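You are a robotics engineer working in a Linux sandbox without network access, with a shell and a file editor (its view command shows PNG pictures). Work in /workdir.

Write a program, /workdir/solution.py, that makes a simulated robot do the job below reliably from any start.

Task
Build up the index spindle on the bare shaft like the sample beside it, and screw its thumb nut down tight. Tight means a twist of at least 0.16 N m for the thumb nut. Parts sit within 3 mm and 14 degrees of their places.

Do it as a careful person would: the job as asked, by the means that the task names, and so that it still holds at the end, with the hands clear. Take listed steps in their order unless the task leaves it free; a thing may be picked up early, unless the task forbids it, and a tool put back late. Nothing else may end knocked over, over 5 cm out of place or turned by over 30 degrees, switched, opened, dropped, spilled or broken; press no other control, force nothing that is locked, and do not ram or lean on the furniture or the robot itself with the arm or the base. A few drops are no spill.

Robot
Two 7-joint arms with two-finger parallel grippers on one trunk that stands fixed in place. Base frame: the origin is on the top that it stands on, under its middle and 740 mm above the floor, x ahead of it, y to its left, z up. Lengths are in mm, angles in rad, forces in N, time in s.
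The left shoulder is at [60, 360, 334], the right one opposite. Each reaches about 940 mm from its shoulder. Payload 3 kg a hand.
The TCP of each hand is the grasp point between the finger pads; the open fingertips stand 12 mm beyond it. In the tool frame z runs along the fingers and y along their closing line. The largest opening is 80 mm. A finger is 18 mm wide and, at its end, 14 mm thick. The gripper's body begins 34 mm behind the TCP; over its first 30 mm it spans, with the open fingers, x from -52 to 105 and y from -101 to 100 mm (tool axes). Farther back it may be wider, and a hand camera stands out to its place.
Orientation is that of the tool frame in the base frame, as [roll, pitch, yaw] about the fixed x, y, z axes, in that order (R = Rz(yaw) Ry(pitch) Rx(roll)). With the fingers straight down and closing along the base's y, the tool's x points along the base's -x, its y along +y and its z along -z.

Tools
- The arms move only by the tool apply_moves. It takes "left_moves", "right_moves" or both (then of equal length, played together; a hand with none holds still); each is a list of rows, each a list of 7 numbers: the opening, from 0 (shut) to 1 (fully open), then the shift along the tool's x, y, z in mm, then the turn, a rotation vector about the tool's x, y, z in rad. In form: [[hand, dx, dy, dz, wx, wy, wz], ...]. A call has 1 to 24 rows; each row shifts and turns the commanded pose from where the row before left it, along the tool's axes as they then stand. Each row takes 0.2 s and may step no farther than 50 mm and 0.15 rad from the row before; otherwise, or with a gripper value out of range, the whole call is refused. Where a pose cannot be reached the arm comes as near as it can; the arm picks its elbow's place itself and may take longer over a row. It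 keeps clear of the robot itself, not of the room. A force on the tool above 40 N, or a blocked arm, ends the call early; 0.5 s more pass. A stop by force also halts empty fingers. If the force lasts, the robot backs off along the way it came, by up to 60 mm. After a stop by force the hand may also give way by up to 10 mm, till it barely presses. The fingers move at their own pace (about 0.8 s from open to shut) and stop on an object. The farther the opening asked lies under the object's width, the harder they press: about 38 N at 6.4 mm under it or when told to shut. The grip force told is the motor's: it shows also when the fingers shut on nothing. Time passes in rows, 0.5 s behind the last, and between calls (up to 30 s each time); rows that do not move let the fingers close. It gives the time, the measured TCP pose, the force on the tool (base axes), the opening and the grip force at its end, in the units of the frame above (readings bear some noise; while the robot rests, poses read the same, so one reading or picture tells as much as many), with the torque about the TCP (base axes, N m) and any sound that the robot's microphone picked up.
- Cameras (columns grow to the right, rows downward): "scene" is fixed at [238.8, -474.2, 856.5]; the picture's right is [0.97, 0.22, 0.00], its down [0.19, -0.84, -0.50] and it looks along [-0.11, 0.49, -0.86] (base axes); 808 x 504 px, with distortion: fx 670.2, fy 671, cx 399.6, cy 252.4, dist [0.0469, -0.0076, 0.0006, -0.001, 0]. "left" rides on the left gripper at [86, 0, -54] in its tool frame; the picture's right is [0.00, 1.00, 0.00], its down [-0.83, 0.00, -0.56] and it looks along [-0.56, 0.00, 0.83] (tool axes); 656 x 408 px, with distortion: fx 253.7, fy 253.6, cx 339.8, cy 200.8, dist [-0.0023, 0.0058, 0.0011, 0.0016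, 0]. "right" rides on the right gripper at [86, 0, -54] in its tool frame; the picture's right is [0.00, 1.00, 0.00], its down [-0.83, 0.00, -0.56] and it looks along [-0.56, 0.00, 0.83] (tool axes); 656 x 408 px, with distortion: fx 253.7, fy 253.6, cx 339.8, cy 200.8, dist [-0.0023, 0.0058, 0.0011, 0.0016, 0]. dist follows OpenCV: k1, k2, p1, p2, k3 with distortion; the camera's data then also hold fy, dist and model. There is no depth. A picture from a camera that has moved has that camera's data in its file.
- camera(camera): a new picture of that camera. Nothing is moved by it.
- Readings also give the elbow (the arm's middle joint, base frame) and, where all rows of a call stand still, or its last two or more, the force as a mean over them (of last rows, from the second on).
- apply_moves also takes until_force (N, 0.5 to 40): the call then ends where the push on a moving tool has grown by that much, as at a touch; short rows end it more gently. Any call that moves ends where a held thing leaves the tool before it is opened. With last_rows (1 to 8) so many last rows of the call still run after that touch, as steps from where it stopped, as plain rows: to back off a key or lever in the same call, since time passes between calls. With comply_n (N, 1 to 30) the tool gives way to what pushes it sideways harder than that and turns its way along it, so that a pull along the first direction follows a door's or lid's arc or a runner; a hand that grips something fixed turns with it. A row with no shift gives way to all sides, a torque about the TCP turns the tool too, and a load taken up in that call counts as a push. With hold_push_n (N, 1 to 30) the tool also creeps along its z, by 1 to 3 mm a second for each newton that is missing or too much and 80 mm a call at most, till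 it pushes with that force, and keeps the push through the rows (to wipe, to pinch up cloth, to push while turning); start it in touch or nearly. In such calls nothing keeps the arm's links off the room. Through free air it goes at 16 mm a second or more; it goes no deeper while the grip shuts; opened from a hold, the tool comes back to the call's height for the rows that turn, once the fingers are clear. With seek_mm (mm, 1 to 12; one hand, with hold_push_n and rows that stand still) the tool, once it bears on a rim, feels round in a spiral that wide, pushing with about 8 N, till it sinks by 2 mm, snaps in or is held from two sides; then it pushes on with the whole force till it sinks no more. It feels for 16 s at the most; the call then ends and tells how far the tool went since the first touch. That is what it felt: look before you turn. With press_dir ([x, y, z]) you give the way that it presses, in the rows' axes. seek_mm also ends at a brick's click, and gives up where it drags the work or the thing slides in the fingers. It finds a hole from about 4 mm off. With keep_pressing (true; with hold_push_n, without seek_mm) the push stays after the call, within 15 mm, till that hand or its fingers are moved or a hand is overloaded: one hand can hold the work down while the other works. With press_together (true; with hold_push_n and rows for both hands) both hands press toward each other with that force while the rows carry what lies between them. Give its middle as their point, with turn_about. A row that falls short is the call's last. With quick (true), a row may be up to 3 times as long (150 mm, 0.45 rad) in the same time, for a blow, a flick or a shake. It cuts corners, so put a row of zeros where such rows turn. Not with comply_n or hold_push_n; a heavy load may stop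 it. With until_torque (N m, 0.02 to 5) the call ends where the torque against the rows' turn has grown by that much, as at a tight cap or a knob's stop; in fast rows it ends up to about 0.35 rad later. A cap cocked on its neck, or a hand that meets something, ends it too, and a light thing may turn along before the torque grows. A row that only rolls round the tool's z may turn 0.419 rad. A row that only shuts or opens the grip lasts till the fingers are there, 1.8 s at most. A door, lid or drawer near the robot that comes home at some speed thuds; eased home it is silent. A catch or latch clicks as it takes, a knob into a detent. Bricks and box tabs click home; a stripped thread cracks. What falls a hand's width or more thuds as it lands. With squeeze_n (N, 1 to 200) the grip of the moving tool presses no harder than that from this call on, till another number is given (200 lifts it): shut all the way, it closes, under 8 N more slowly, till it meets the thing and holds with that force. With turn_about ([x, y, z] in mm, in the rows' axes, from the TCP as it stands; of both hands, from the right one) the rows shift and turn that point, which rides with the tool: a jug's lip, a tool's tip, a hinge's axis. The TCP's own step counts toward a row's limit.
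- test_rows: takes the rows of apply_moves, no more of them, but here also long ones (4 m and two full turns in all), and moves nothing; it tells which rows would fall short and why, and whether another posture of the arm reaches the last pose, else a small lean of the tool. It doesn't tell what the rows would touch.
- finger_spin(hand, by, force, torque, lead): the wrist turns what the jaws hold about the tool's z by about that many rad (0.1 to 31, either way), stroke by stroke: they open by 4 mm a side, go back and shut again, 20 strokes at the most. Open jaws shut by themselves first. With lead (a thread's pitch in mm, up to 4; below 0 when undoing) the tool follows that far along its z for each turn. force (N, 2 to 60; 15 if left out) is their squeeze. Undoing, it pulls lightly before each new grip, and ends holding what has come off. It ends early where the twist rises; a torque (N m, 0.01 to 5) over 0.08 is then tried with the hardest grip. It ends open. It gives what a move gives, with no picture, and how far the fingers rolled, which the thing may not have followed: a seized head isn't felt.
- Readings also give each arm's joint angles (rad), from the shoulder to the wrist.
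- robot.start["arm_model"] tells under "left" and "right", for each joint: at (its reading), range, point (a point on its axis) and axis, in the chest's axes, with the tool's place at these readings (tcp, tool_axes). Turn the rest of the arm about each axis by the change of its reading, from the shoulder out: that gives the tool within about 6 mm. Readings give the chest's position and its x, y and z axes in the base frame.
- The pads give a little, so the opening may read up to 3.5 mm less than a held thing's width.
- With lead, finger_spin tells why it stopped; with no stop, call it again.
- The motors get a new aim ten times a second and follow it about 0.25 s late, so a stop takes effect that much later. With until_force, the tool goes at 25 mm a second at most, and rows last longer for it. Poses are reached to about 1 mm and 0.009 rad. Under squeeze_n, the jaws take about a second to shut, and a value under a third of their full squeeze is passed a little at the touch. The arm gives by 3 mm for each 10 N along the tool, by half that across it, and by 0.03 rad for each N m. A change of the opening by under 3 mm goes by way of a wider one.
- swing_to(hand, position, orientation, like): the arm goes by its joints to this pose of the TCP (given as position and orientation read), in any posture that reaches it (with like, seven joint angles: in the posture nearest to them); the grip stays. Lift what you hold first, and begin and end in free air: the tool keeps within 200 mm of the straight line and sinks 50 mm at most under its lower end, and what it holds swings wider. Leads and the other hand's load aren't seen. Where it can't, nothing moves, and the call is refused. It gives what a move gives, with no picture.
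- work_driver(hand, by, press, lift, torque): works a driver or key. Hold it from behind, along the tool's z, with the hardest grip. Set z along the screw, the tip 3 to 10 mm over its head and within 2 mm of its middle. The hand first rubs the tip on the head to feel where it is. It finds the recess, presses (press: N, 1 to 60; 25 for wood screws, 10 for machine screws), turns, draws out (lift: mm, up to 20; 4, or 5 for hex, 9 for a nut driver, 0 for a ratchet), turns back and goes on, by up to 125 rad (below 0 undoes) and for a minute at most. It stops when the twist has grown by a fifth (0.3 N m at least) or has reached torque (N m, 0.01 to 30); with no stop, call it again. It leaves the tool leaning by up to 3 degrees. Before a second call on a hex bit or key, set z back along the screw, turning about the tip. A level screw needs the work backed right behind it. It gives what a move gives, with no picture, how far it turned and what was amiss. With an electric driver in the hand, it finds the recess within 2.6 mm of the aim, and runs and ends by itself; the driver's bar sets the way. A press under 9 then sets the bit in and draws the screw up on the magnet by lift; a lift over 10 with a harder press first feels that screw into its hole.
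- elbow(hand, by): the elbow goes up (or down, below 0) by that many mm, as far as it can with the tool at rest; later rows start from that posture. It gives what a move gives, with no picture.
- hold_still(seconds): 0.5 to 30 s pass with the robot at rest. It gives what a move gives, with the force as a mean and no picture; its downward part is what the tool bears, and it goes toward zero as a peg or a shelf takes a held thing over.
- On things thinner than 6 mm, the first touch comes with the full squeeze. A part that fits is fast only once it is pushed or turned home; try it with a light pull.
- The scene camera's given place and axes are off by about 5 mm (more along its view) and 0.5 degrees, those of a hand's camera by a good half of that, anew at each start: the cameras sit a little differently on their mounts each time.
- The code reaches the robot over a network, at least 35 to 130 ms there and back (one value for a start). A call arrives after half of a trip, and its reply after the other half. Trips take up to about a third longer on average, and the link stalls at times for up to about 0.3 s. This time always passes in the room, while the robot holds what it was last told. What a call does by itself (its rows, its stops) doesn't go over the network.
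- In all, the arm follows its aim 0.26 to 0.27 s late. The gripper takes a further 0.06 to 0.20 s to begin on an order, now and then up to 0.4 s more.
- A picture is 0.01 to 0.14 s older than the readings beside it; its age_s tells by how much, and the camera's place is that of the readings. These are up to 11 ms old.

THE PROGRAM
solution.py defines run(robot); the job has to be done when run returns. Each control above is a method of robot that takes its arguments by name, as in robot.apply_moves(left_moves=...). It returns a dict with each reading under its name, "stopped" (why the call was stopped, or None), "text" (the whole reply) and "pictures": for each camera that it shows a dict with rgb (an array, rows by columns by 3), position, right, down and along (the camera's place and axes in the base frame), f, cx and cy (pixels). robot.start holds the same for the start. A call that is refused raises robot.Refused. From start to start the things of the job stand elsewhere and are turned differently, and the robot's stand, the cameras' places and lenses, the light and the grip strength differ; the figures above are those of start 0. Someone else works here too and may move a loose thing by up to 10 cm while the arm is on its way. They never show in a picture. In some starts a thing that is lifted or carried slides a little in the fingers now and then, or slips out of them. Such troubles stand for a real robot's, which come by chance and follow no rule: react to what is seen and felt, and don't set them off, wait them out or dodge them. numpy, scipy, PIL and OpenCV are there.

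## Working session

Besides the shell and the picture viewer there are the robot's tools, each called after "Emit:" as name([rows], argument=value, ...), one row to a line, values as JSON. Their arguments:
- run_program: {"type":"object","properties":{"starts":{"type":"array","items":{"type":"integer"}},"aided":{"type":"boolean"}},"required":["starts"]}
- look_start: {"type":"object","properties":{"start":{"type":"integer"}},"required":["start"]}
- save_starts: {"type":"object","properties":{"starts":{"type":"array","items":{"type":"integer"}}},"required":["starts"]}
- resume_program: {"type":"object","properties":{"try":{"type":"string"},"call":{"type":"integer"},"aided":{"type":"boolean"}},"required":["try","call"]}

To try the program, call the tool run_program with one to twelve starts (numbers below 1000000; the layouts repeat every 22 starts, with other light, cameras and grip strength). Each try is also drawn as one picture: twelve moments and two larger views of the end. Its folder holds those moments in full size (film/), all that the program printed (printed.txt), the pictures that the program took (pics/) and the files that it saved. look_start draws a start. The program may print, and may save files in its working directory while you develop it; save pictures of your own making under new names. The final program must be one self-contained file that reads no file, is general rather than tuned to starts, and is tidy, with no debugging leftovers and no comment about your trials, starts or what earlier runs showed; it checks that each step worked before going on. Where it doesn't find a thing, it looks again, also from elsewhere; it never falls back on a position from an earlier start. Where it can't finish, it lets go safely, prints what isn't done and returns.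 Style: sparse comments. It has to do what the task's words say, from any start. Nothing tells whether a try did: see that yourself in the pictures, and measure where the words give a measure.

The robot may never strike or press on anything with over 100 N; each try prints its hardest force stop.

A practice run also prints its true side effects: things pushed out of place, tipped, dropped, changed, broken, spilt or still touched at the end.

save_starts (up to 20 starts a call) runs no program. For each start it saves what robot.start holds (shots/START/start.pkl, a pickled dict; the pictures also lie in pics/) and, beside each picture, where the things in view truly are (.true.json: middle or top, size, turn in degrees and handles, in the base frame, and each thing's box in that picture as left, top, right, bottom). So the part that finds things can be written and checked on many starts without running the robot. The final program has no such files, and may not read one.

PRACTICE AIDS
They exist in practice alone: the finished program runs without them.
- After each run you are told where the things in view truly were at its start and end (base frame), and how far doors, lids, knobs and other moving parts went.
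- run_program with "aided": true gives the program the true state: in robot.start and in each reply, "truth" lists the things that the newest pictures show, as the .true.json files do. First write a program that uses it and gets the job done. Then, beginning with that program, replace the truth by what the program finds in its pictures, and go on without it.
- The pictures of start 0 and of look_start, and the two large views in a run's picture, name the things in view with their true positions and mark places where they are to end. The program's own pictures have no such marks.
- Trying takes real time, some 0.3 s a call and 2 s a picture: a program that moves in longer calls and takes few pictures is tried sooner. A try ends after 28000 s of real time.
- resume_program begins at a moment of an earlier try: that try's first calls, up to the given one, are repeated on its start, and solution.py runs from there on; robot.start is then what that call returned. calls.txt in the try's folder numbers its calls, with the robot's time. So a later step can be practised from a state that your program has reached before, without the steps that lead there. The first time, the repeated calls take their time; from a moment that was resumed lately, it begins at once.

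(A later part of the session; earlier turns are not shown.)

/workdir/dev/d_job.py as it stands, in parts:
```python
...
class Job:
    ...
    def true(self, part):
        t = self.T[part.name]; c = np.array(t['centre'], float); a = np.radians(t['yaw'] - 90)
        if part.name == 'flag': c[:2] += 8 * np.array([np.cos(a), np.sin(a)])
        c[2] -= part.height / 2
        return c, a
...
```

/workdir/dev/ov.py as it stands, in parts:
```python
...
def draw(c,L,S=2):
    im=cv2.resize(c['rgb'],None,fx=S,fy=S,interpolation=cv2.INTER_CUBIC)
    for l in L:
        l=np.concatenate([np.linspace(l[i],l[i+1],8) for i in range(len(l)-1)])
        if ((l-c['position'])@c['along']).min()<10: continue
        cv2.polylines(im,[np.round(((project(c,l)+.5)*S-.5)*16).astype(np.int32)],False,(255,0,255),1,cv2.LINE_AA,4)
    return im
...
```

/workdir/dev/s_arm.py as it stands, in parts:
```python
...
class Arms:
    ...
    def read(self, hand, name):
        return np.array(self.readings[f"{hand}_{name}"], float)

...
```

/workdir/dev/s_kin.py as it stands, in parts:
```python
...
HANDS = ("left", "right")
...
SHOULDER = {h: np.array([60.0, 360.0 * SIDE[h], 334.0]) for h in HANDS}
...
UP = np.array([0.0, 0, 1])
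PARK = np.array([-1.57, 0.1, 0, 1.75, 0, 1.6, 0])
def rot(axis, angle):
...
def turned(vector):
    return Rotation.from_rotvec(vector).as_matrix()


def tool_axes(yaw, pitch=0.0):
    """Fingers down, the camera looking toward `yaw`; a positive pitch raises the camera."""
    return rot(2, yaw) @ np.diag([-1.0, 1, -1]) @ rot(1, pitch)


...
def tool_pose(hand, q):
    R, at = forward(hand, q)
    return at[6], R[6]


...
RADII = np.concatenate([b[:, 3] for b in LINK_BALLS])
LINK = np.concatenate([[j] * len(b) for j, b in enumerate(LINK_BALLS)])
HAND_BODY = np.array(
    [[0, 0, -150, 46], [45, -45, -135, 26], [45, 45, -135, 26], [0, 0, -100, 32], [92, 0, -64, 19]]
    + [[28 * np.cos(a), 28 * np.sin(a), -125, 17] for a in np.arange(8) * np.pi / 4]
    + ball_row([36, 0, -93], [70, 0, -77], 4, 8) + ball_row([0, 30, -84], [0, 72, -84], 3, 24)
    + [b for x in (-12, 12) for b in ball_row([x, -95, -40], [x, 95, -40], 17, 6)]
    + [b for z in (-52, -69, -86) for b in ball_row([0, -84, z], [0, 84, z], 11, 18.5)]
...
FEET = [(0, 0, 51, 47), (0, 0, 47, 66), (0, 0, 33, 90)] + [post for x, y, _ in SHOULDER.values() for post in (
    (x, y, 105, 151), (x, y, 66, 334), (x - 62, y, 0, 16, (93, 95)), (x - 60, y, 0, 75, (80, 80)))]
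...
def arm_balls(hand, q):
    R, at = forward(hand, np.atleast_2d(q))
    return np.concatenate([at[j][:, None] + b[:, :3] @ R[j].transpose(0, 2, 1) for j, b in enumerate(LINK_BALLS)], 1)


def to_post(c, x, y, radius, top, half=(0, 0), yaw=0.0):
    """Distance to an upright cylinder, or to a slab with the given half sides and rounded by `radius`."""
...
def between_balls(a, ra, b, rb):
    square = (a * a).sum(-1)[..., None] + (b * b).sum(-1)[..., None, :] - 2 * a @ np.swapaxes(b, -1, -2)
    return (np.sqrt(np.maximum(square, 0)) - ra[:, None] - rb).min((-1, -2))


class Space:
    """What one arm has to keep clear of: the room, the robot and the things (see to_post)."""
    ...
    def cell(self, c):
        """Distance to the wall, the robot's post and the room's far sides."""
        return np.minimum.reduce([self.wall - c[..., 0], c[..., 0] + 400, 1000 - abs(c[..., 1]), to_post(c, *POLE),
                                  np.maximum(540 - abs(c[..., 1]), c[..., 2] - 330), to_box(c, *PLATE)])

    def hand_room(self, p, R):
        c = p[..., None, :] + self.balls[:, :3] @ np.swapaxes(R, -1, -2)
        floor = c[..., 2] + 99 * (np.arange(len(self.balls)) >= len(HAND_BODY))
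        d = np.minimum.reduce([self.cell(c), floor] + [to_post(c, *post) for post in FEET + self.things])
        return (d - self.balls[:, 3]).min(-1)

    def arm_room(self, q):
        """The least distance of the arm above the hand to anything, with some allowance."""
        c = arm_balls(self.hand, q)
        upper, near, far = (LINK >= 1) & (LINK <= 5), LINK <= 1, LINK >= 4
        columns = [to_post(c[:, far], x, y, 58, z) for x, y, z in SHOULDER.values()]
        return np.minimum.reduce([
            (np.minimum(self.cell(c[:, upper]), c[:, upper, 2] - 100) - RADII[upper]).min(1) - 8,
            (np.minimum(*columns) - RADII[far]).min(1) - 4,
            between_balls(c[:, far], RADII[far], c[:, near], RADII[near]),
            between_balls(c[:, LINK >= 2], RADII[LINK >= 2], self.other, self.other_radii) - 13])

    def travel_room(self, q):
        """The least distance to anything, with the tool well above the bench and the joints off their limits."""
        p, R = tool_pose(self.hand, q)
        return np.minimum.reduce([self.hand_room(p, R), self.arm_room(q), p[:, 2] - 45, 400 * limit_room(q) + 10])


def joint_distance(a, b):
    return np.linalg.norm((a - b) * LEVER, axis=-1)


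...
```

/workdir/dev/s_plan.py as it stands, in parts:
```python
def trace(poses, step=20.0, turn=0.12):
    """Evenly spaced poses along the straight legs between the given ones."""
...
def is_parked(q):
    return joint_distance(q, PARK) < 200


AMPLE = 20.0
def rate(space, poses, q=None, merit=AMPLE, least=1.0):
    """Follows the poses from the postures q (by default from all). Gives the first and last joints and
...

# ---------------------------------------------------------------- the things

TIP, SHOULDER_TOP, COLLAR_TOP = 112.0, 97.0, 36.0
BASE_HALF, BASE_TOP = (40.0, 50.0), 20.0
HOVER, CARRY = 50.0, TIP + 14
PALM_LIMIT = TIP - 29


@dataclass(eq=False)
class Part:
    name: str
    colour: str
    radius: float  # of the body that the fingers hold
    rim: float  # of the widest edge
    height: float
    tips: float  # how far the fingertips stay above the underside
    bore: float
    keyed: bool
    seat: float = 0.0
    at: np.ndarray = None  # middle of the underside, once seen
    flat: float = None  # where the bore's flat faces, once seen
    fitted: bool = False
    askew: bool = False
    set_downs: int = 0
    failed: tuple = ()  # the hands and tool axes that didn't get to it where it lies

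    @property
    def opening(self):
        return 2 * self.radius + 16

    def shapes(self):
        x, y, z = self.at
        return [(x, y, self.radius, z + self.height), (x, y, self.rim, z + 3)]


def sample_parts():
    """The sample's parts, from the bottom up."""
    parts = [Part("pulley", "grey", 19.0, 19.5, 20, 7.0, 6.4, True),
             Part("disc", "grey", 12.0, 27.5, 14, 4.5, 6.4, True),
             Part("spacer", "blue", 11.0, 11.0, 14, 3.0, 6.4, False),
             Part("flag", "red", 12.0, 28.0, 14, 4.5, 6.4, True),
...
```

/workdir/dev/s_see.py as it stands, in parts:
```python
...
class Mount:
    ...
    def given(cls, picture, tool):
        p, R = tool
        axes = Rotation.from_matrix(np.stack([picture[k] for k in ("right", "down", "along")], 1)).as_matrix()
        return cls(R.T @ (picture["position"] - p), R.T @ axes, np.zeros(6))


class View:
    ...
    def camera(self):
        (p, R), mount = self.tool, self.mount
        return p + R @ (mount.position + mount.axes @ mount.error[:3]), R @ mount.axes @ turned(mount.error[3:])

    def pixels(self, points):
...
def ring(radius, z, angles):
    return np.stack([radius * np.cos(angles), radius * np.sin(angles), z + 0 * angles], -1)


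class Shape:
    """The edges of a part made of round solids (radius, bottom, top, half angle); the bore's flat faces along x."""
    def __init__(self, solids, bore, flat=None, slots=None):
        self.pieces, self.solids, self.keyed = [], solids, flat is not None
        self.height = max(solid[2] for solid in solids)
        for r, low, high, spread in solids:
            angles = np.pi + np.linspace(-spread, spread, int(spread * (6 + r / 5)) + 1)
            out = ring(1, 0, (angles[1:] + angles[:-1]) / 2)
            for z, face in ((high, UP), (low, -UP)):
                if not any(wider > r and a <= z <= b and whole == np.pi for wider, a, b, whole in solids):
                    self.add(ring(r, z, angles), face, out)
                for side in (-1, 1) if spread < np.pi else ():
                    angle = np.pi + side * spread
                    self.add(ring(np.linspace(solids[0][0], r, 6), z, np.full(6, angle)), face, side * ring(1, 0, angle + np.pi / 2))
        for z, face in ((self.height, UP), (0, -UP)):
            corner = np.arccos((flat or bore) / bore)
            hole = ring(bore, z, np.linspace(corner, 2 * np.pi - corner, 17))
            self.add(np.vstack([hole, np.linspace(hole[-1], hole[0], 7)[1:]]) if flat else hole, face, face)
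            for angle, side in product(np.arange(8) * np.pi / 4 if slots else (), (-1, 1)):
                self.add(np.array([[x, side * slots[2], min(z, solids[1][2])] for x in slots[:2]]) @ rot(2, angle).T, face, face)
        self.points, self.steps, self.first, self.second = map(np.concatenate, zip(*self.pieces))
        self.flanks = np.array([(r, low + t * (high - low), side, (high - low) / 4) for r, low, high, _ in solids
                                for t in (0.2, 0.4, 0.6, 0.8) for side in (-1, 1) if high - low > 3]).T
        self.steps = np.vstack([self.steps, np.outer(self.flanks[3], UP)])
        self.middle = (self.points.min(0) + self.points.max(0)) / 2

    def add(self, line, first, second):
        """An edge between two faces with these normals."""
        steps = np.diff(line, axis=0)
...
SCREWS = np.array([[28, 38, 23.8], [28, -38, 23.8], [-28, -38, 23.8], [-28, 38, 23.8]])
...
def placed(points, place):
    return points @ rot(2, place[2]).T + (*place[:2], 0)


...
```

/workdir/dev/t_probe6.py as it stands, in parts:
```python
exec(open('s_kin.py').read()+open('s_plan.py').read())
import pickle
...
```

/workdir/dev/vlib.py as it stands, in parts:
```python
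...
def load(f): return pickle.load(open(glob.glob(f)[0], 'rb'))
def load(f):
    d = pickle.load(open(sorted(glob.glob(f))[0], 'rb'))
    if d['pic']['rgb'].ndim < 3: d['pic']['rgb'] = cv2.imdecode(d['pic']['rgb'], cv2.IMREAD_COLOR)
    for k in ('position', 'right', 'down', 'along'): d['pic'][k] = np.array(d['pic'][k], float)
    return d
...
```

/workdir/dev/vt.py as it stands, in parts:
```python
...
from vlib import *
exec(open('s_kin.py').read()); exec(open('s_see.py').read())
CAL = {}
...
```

View /tmp/a.png

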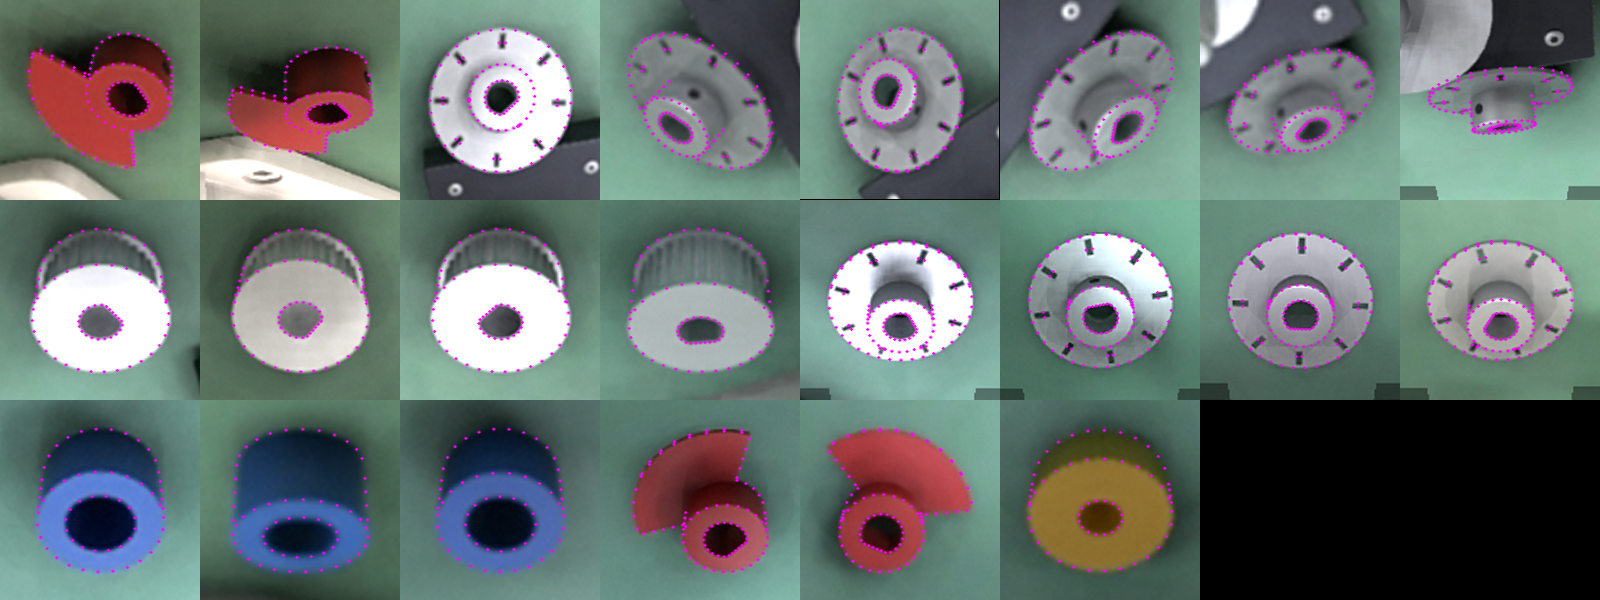

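```bash
cd /workdir/dev; mkdir -p old; cp s_*.py d_job.py old/
python3 - <<'E'
s=open('s_kin.py').read()
a=s.index('    def arm_room('); b=s.index('    def travel_room(')
s=s[:a]+'''    def arm_room(self, q):
        """The least distance of the arm above the hand to anything, with some allowance."""
        c = arm_balls(self.hand, q)
        upper, near, far = (LINK >= 1) & (LINK <= 5), LINK <= 1, LINK >= 4
        above = c[..., 2] - np.where(far, 0, 100)
        low = far & (c[..., 2] - RADII < 150) & upper
        if low.any():
            above[low] = np.minimum.reduce([above[low]] + [to_post(c[low], *post) for post in FEET + self.things])
        columns = [to_post(c[:, far], x, y, 58, z) for x, y, z in SHOULDER.values()]
        return np.minimum.reduce([
            (np.minimum(self.cell(c[:, upper]), above[:, upper]) - RADII[upper]).min(1) - 8,
            (np.minimum(*columns) - RADII[far]).min(1) - 4,
            between_balls(c[:, far], RADII[far], c[:, near], RADII[near]),
            between_balls(c[:, LINK >= 2], RADII[LINK >= 2], self.other, self.other_radii) - 13])

'''+s[b:]
s=s.replace('''def tool_axes(''','''def compose(a, b):
    return a[0] + a[1] @ b[0], a[1] @ b[1]


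def relative(a, b):
    """The pose b in the frame of the pose a."""
    return a[1].T @ (b[0] - a[0]), a[1].T @ b[1]


def tool_axes(''')
open('s_kin.py','w').write(s)

s=open('s_see.py').read()
s=s.replace('''        p, R = tool
        axes = Rotation.from_matrix(np.stack([picture[k] for k in ("right", "down", "along")], 1)).as_matrix()
        return cls(R.T @ (picture["position"] - p), R.T @ axes, np.zeros(6))
''','''        axes = Rotation.from_matrix(np.stack([picture[k] for k in ("right", "down", "along")], 1)).as_matrix()
        return cls(*relative(tool, (picture["position"], axes)), np.zeros(6))
''')
s=s.replace('''        (p, R), mount = self.tool, self.mount
        return p + R @ (mount.position + mount.axes @ mount.error[:3]), R @ mount.axes @ turned(mount.error[3:])
''','''        given = compose(self.tool, (self.mount.position, self.mount.axes))
        return compose(given, (self.mount.error[:3], turned(self.mount.error[3:])))
''')
s=s.replace('''        self.middle = (self.points.min(0) + self.points.max(0)) / 2
''','''        self.middle = (self.points.min(0) + self.points.max(0)) / 2
        self.cloud = np.vstack([ring(radius, z, np.pi + np.linspace(-spread, spread, int(spread * radius / 2) + 2))
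                                for r, low, high, spread in solids for radius in np.arange(r, 7, -4) for z in (low, high)])
''')
open('s_see.py','w').write(s)

s=open('s_plan.py').read()
s=s[:s.index('# ---------------------------------------------------------------- the things')]
s+='''# ---------------------------------------------------------------- the things

TIP, SHOULDER_TOP, COLLAR_TOP = 112.0, 97.0, 36.0
BASE_HALF, BASE_TOP = (40.0, 50.0), 20.0
HOVER, CARRY = 50.0, TIP + 14
PALM_LIMIT = TIP - 29
PITCH = 1.25


@dataclass(eq=False)
class Part:
    name: str
    colour: str
    shape: Shape
    tips: float  # how far the fingertips stay above the underside
    reversible: bool = False
    seat: float = 0.0
    pose: tuple = None  # at the middle of the underside; None while it isn't known where the part is
    fitted: bool = False
    set_downs: int = 0
    failed: tuple = ()  # the hands and tool axes that didn't get to it where it lies

    @property
    def centre(self):
        return self.pose[0] + self.pose[1][:, 2] * self.shape.height / 2

    @property
    def upright(self):
        return self.pose[1][2, 2] > 0.99

    @property
    def flat(self):
        return np.arctan2(self.pose[1][1, 0], self.pose[1][0, 0])

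    def cloud(self, pose=None):
        at, R = pose or self.pose
        return at + self.shape.cloud @ R.T

    def posts(self):
        x, y, z = self.pose[0]
        if self.upright:
            return [(x, y, radius, z + top + 1) for radius, _, top, _ in self.shape.solids]
        cloud = self.cloud()
        middle = (cloud.min(0) + cloud.max(0))[:2] / 2
        return [(*middle, np.linalg.norm(cloud[:, :2] - middle, axis=1).max(), cloud[:, 2].max())]


def spindle_parts():
    """The parts in the order of the sample, from the bottom up."""
    whole = np.pi
    parts = [Part("pulley", "grey", Shape([(19.2, 0, 20, whole)], 6.2, 4.8), 7.0, reversible=True),
             Part("disc", "grey", Shape([(12, 0, 13.8, whole), (27.5, 0, 1.6, whole)], 6.2, 4.8, (19.5, 25, 1.15)), 4.5),
             Part("spacer", "blue", Shape([(11.1, 0, 14, whole)], 6.25), 3.0, reversible=True),
             Part("flag", "red", Shape([(12, 0, 13.8, whole), (27.8, 0, 1.5, whole / 3)], 6.2, 4.8), 4.5),
             Part("thumb nut", "yellow", Shape([(13.95, 4, 14, whole), (8, 0, 4, whole)], 4.35), 3.0)]
    for n, part in enumerate(parts):
        part.seat = COLLAR_TOP + sum(round(below.shape.height) for below in parts[:n])
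    return parts


def backed(pose, by=HOVER):
    return pose[0] - by * pose[1][:, 2], pose[1]


def at_height(pose, z):
    return np.array([*pose[0][:2], z]), pose[1]


def yaw_of(R):
    return np.arctan2(-R[0, 1], R[1, 1])


@dataclass(eq=False)
class Grasp:
    axes: np.ndarray
    offset: np.ndarray  # of the TCP from the part's centre
    width: float
    slant: float = 1.0  # the way in: 0 from straight above, 1 along the fingers

    @classmethod
    def upright(cls, part, R, shift=0.0, rise=0.0, slant=1.0):
        offset = shift * R[:, 0] - 6 * R[:, 2]
        offset[2] = part.tips + rise - part.shape.height / 2 - 12 * R[2, 2] + 9 * abs(R[2, 0])
        return cls(R, offset, 2 * part.shape.solids[0][0], slant)

    @property
    def opening(self):
        return self.width + 16

    def way_out(self, part):
        """The poses at the part, hovering over it and at carrying height."""
        p, R = part.centre + self.offset, self.axes
        out = -R[:, 2] * [self.slant, self.slant, 1]
        hover = p + HOVER * out / np.linalg.norm(out), R
        hang = p[2] - part.pose[0][2] if part.upright else 40
        return [(p, R), hover, at_height(hover, max(CARRY + hang, hover[0][2]))]

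    def held(self, part):
        return relative((part.centre + self.offset, self.axes), part.pose)


def righting(part, held):
    """The tool's pitch that sets a held part down best, and how far the part is then left leaning."""
    axis = held[1][:, 2]
    wanted = (np.arctan2(axis[0], -axis[2]) + 1.15) % (np.pi if part.reversible else 2 * np.pi) - 1.15
    pitch = np.clip(wanted, -0.55, np.clip(wanted - 0.5, 0.8, 1.5))
    return pitch, abs(wanted - pitch)


def rest_height(part, held, R):
    """The TCP's height at which a held part touches the bench, and the least that the hand needs."""
    return -(part.cloud(held) @ R[2]).min(), 3 + (HAND_BODY[:, 3] - HAND_BODY[:, :3] @ R[2]).max()


@dataclass
class Plan:
    merit: float
    hand: str
    grasp: Grasp
    direct: bool  # to the shaft, or else to a spot on the bench where it can be taken anew
    joints: np.ndarray  # at the hover pose
    over: tuple
    down: tuple


class Bench:
    """What is known of the work place, and the ways that follow from it."""

    def __init__(self, wall):
        self.parts, self.wall = spindle_parts(), wall
        self.rng = np.random.default_rng(0)
        self.spindle = self.sample = None  # x, y and the way that the shaft's flat faces

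    def things(self, without=None, shaft=True):
        if self.spindle is None:
            return [(200, 0, 0, TIP + 10, (250, 450))]
        (x, y, yaw), (u, v, way) = self.spindle, self.sample
        things = [(x, y, 0, BASE_TOP + 1, BASE_HALF, yaw), (x, y, 18, COLLAR_TOP), (u, v, 3, BASE_TOP + 5, BASE_HALF, way),
                  (u, v, 30, 61), (u - 12 * np.cos(way), v - 12 * np.sin(way), 27, 89), (u, v, 17, TIP + 2)]
        things += [(*screw[:2], 3.5, screw[2]) for screw in placed(SCREWS, self.spindle)] + [(x, y, 6, TIP)] * shaft
        return things + [post for part in self.parts if part.pose and part is not without for post in part.posts()]

    def space(self, hand, opening, without=None, shaft=True):
        return Space(hand, PARK, self.wall, self.things(without, shaft), opening)

    def on_shaft(self, part):
        return np.linalg.norm(part.pose[0][:2] - self.spindle[:2]) < 10

    def free_spot(self, part):
        """A clear place in the open part of the bench, between the spindle and the wall."""
        middle = np.array([(self.spindle[0] + self.wall) / 2 - 20, 0, 0])
        spots = middle + np.mgrid[-60:41:20, -200:201:20, :1].reshape(3, -1).T
        clear = np.minimum.reduce([to_post(spots, *thing) for thing in self.things(part)])
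        cost = np.linalg.norm(spots - middle, axis=1) + 8 * np.maximum((70 if part.upright else 100) - clear, 0)
        cost += 8 * np.maximum(125 - np.linalg.norm(spots[:, :2] - self.spindle[:2], axis=1), 0)
        return spots[np.argmin(cost)]

    def onto_shaft(self, part, held, flat):
        """The tool's poses over the shaft and at its lowest, for the held part upright and facing `flat`."""
        R = rot(2, flat) @ held[1].T
        pose = (*self.spindle[:2], 0) - R @ held[0], R
        return at_height(pose, pose[0][2] + CARRY), at_height(pose, max(pose[0][2] + part.seat, PALM_LIMIT))

    def endings(self, part, grasp, direct):
        """The ways (over, down) in which a part taken with this grasp may be brought to its goal."""
        held, yaw = grasp.held(part), yaw_of(grasp.axes)
        needed = [self.spindle[2] - part.flat] if part.shape.keyed and part.upright else []
        if direct:
            return [self.onto_shaft(part, held, part.flat + turn) for turn in needed or (0.0, 1.4, -1.4)]
        pitch, left = righting(part, held)
        pitch, spot, ways = pitch if left < 1.25 else np.arcsin(grasp.axes[2, 0]), self.free_spot(part), []
        for turn in needed + [0.0, 1.4, -1.4] + ([] if part.upright else [0.7, -0.7, 2.1, -2.1, 2.8, -2.8]):
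            R = tool_axes(yaw + turn, pitch)
            ways.append([(spot + z * UP, R) for z in (grasp.way_out(part)[2][0][2], max(rest_height(part, held, R)))])
        return ways

    def ways(self, part, hand, grasp, direct, least, q=None):
        """The plans for taking the part with this grasp."""
        space = self.space(hand, grasp.opening, part, shaft=not self.on_shaft(part))
        at, hover, up = grasp.way_out(part)
        first, last, merit = rate(space, [hover, at, hover, up], q, least=least)
        if not np.isfinite(merit).any():
            return
        ending = self.space(hand, grasp.opening, part, shaft=not direct)
        for over, down in self.endings(part, grasp, direct):
            _, joints, total = rate(space, [up, over], last, merit, least)
            total = rate(ending, [over, down, backed(down)], joints, total, least)[2]
            for k in np.flatnonzero(np.isfinite(total)):
                yield Plan(total[k], hand, grasp, direct, first[k], over, down)
            least = max(least, total.max() + 1.5)
            if least > merit.max():
                return

    def usual_grasps(self, part, joints):
        """(cost, hand, grasp, direct) for an upright part."""
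        options, on_shaft = [], self.on_shaft(part)
        pitches = (0.0,) if on_shaft else (0.0, 0.25, -0.25, 0.5, -0.45)
        for hand, pitch, yaw in product(HANDS, pitches, np.radians(np.arange(0, 360, 10))):
            grasp = Grasp.upright(part, tool_axes(yaw, pitch))
            cost = 20 * abs(pitch) + 3 * is_parked(joints[hand]) - 0.2 * np.trace(tool_pose(hand, joints[hand])[1].T @ grasp.axes)
            options.append((cost + 10 + 8 * part.set_downs, hand, grasp, False))
            if 0 <= pitch < 0.3:
                options.append((cost, hand, grasp, True))
        return options

    def roomy(self, part, grasps, costs):
        """The options for those of many grasps that cost little and leave the hand room."""
        space, room = self.space("right", max(grasp.opening for grasp in grasps), part), np.full(len(grasps), np.inf)
        for leg in (0, 1):
            hopeful = np.flatnonzero(room > 0.5)
            for chunk in np.array_split(hopeful, len(hopeful) // 500 + 1) if len(hopeful) else ():
                poses = zip(*(grasps[k].way_out(part)[leg] for k in chunk))
                room[chunk] = np.minimum(room[chunk], space.hand_room(*map(np.array, poses)))
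        order = costs - 2 * np.minimum(room, 4) + self.rng.random(len(room)) + 1e3 * (room <= 0.5)
        return [(order[k], hand, grasps[k], False) for k in np.argsort(order)[:200] if room[k] > 0.5 for hand in HANDS]

    def tight_grasps(self, part):
        """Options for an upright part in a narrow place."""
        draws = self.rng.uniform([-np.pi, -0.6, -4, 0, 0], [np.pi, 0.85, 4, 2.5, 2], (6000, 5))
        return self.roomy(part, [Grasp.upright(part, tool_axes(*draw[:2]), *draw[2:]) for draw in draws], 0)

    def tipped_grasps(self, part, rights):
        """Options for a part that isn't upright: those from which it can be righted, or those that only move it."""
        (at, P), grasps, costs = part.pose, [], []
        solids = [solid for solid in part.shape.solids if solid[3] == np.pi and solid[0] > 10]
        for spin, pitch, across, deep, share in self.rng.uniform([-np.pi, -0.6, -5, 0, 0.3], [np.pi, 0.8, 5, 9, 0.7], (9000, 5)):
            closing, (radius, low, high, _) = P @ ring(1, 0, spin), solids[self.rng.integers(len(solids))]
            if abs(closing[2]) > 0.12 or len(grasps) > 2500:
                continue
            R = tool_axes(np.arctan2(-closing[0], closing[1]), pitch)
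            R = turned(np.cross(R[:, 1], closing)) @ R
            p = at + P[:, 2] * (low + share * (high - low)) - R @ (across, 0, deep)
            grasp = Grasp(R, p - part.centre, 2 * radius)
            x, y, z = part.cloud(grasp.held(part)).T
            in_the_way = (z < -28) | (abs(y) > radius + 0.5) & (abs(x) < 10.5) & (z < 13.5)
            fingertips = p[2] + 12 * R[2, 2] - 9 * abs(R[2, 0]) - (radius + 22) * abs(R[2, 1])
            tool_pitch, left = righting(part, grasp.held(part))
            if fingertips > 2 and not in_the_way.any() and (left < 1.25) == rights:
                touch, needed = rest_height(part, grasp.held(part), tool_axes(0, tool_pitch))
                grasps.append(grasp)
                costs.append(0.3 * abs(across) + 0.3 * abs(deep - 4) + 20 * abs(closing[2]) + 3 * abs(pitch)
                             + rights * (30 * max(left - 0.6, 0) + 3 * left + 0.1 * max(needed - touch, 0)))
        return self.roomy(part, grasps, np.array(costs)) if grasps else []

    def choose(self, part, joints, options, enough):
        """The plan with the best merit for its cost; the search ends once no more than `enough` can be won."""
        best, best_score = None, -np.inf
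        for cost, hand, grasp, direct in sorted(options, key=lambda option: option[0]):
            least = max(1.0, best_score + cost + 1.5)
            if least > enough:
                break
            if not any(hand == h and np.trace(R.T @ grasp.axes) > 2.95 for h, R in part.failed):
                for plan in self.ways(part, hand, grasp, direct, least):
                    score = plan.merit - cost - 0.0005 * joint_distance(plan.joints, joints[hand])
                    if score > best_score:
                        best, best_score = plan, score
        return best

    def plan(self, part, joints):
        """A good way to take the part, near the arms' present joints if possible, or None."""
        if not part.upright:
            return (self.choose(part, joints, self.tipped_grasps(part, True), 6)
                    or self.choose(part, joints, self.tipped_grasps(part, False), 6))
        plans = [self.choose(part, joints, self.usual_grasps(part, joints), AMPLE)]
        if not (plans[0] and plans[0].merit > 6 or self.on_shaft(part)):
            plans.append(self.choose(part, joints, self.tight_grasps(part), 9))
        return max(filter(None, plans), key=lambda plan: plan.merit, default=None)
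'''
open('s_plan.py','w').write(s)
E
cat t_plan.py; cat > t_plan.py <<'E'
import sys, time, json, pickle, glob
for f in ('s_kin', 's_see', 's_plan'): exec(open(f + '.py').read())
np.set_printoptions(suppress=True, precision=2, linewidth=200)
def layout(s):
    T = {}
    for f in glob.glob(f'../shots/{s}/**/*.true.json', recursive=True):
        j = json.load(open(f))
        for t in (j if isinstance(j, list) else j['things']): T[t['name'].split()[-1]] = t
    b = Bench(448.); by = T['base']['centre'][1] if 'base' in T else None
    if by is None or len(T) < 6: return None
    b.spindle = np.array([155, by, np.pi]); b.sample = np.array([255, by + 260, np.pi])
    for p in b.parts:
        t = T[p.name.split()[-1]]; c = np.array(t['centre'], float); a = np.radians(t['yaw'] - 90); c[2] = 0
        if p.name == 'flag': c[:2] += 8 * np.array([np.cos(a), np.sin(a)])
        p.pose = c, rot(2, a)
    return b
def show(p, plan, t):
    return '%s %s %s m%.0f p%.2f%s %.0fs' % (p.name[:4], p.pose[0][:2].round(), plan.hand[0], plan.merit, np.arcsin(plan.grasp.axes[2, 0]), '' if plan.direct else ' ST', time.time() - t) if plan else '%s %s NONE' % (p.name, p.pose[0][:2])
if __name__ == '__main__':
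  for s in map(int, sys.argv[1:]):
    b = layout(s) or layout(s + 22)
    if b is None: print(s, 'incomplete'); continue
    J = {h: PARK.copy() for h in HANDS}; out = []
    for p in b.parts:
        for k in range(3):
            t = time.time(); plan = b.plan(p, J); out.append(show(p, plan, t))
            if plan is None: break
            J = {h: PARK.copy() for h in HANDS}; J[plan.hand] = plan.joints
            if plan.direct: break
            p.pose = compose(plan.down, plan.grasp.held(p)); p.set_downs += 1
        p.pose = np.array([*b.spindle[:2], p.seat]), rot(2, np.pi)
    print(s, ' | '.join(out), flush=True)
E
ls ../shots/0 ../shots/0/pics
```

```text
exec(open('s_kin.py').read()+open('s_plan.py').read())
import json, time, sys
np.set_printoptions(suppress=True, precision=2, linewidth=200)
def bench(i):
    T = json.load(open(f'../shots/{i}/pics/000_scene.true.json'))['things']; by = T[-1]['centre'][1]
    b = Bench(); b.wall=448; b.spindle=np.array([155.,by,np.pi]); b.sample=np.array([268.,by+255,np.pi])
    for t in T[:-1]:
        n = t['name'].split()[-1]; c = np.array(t['centre']); a = np.radians(t['yaw'] - 90)
        if n == 'flag': c[:2] += 8 * np.array([np.cos(a), np.sin(a)])
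        c[2]=0; p=next(p for p in b.parts if p.name==n); p.at=c; p.flat=a
    return b
if __name__=='__main__':
  print(tool_pose('left',PARK), tool_pose('right',PARK)[0])
  for i in map(int,sys.argv[1:]):
    b=bench(i); J={'left':PARK,'right':np.array([0.43,-0.45,0.17,2.48,0.08,1.11,0.55])}
    out=[]
    for p in b.parts:
        if p.at is None: continue
        for k in range(3):
            t=time.time(); pl=b.plan(p,J)
            if pl is None: out.append(f'{p.name} NONE {time.time()-t:.0f}s'); break
            out.append(f'{p.name} {pl.hand[0]} m{pl.merit:.0f} p{np.arcsin(pl.grasp.axes[2,0]):.2f} {"" if pl.direct else "STAGE"} {time.time()-t:.0f}s')
            J={pl.hand:pl.joints,OTHER[pl.hand]:PARK}
            p.at=pl.target; p.flat+=pl.turn; p.set_downs+=1
            if pl.direct: break
    print(i,' | '.join(out),flush=True)
../shots/0:
pics
start.pkl

../shots/0/pics:
000_left.json
000_left.png
000_left.true.json
000_right.json
000_right.png
000_right.true.json
000_scene.json
000_scene.png
000_scene.true.json
```

```bash
cd /workdir/dev; ls -la; wc -l s_*.py d_*.py
```

```text
total 240
drwxr-xr-x 3 agent agent  4096 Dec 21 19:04 .
drwxr-xr-x 7 agent agent  4096 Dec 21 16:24 ..
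-rw-r--r-- 1 agent agent   588 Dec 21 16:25 crop.py
-rw-r--r-- 1 agent agent  9231 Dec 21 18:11 d_job.py
-rw-r--r-- 1 agent agent  1161 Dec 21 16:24 e1.py
-rw-r--r-- 1 agent agent  1020 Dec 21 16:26 e2.py
-rw-r--r-- 1 agent agent   923 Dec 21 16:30 e3.py
-rw-r--r-- 1 agent agent  1144 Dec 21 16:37 e4.py
-rw-r--r-- 1 agent agent  2422 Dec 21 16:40 e5.py
-rw-r--r-- 1 agent agent  1593 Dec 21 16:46 e6.py
-rw-r--r-- 1 agent agent  1239 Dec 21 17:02 e7.py
-rw-r--r-- 1 agent agent   944 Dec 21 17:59 e8.py
-rw-r--r-- 1 agent agent   951 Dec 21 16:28 kin0.py
-rw-r--r-- 1 agent agent  5273 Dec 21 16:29 kin1.py
-rw-r--r-- 1 agent agent   496 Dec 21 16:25 mont.py
drwxr-xr-x 2 agent agent  4096 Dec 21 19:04 old
-rw-r--r-- 1 agent agent  1336 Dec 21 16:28 ov.py
-rw-r--r-- 1 agent agent  3496 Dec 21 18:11 s_arm.py
-rw-r--r-- 1 agent agent 12282 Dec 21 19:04 s_kin.py
-rw-r--r-- 1 agent agent 15187 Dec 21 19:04 s_plan.py
-rw-r--r-- 1 agent agent  1252 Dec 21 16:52 s_reach.py
-rw-r--r-- 1 agent agent 18240 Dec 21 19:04 s_see.py
-rw-r--r-- 1 agent agent   921 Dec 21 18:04 t_hard.py
-rw-r--r-- 1 agent agent  1764 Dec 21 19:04 t_plan.py
-rw-r--r-- 1 agent agent  1655 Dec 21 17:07 t_probe.py
-rw-r--r-- 1 agent agent  1250 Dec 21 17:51 t_probe2.py
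-rw-r--r-- 1 agent agent  1402 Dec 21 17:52 t_probe3.py
-rw-r--r-- 1 agent agent  1671 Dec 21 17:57 t_probe4.py
-rw-r--r-- 1 agent agent  2234 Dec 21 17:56 t_probe5.py
-rw-r--r-- 1 agent agent   495 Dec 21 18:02 t_probe6.py
-rw-r--r-- 1 agent agent  1894 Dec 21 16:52 t_reach.py
-rw-r--r-- 1 agent agent  1088 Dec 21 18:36 v1.py
-rw-r--r-- 1 agent agent   959 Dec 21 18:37 v2.py
-rw-r--r-- 1 agent agent  1646 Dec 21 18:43 v3.py
-rw-r--r-- 1 agent agent  1886 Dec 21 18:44 v4.py
-rw-r--r-- 1 agent agent   560 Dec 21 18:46 v5.py
-rw-r--r-- 1 agent agent  1472 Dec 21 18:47 v6.py
-rw-r--r-- 1 agent agent  1892 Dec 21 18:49 v7.py
-rw-r--r-- 1 agent agent   766 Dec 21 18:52 v8.py
-rw-r--r-- 1 agent agent  1084 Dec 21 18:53 v9.py
-rw-r--r-- 1 agent agent  3004 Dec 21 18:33 v_cal.py
-rw-r--r-- 1 agent agent  1743 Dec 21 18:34 v_cal2.py
-rw-r--r-- 1 agent agent  1794 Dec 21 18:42 v_cal3.py
-rw-r--r-- 1 agent agent  2931 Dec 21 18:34 vlib.py
-rw-r--r-- 1 agent agent  3199 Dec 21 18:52 vt.py
-rw-r--r-- 1 agent agent  3668 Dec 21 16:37 x2.py
-rw-r--r-- 1 agent agent  2133 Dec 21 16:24 xlib.py
   83 s_arm.py
  283 s_kin.py
  316 s_plan.py
   25 s_reach.py
  323 s_see.py
  135 d_job.py
 1165 total
```

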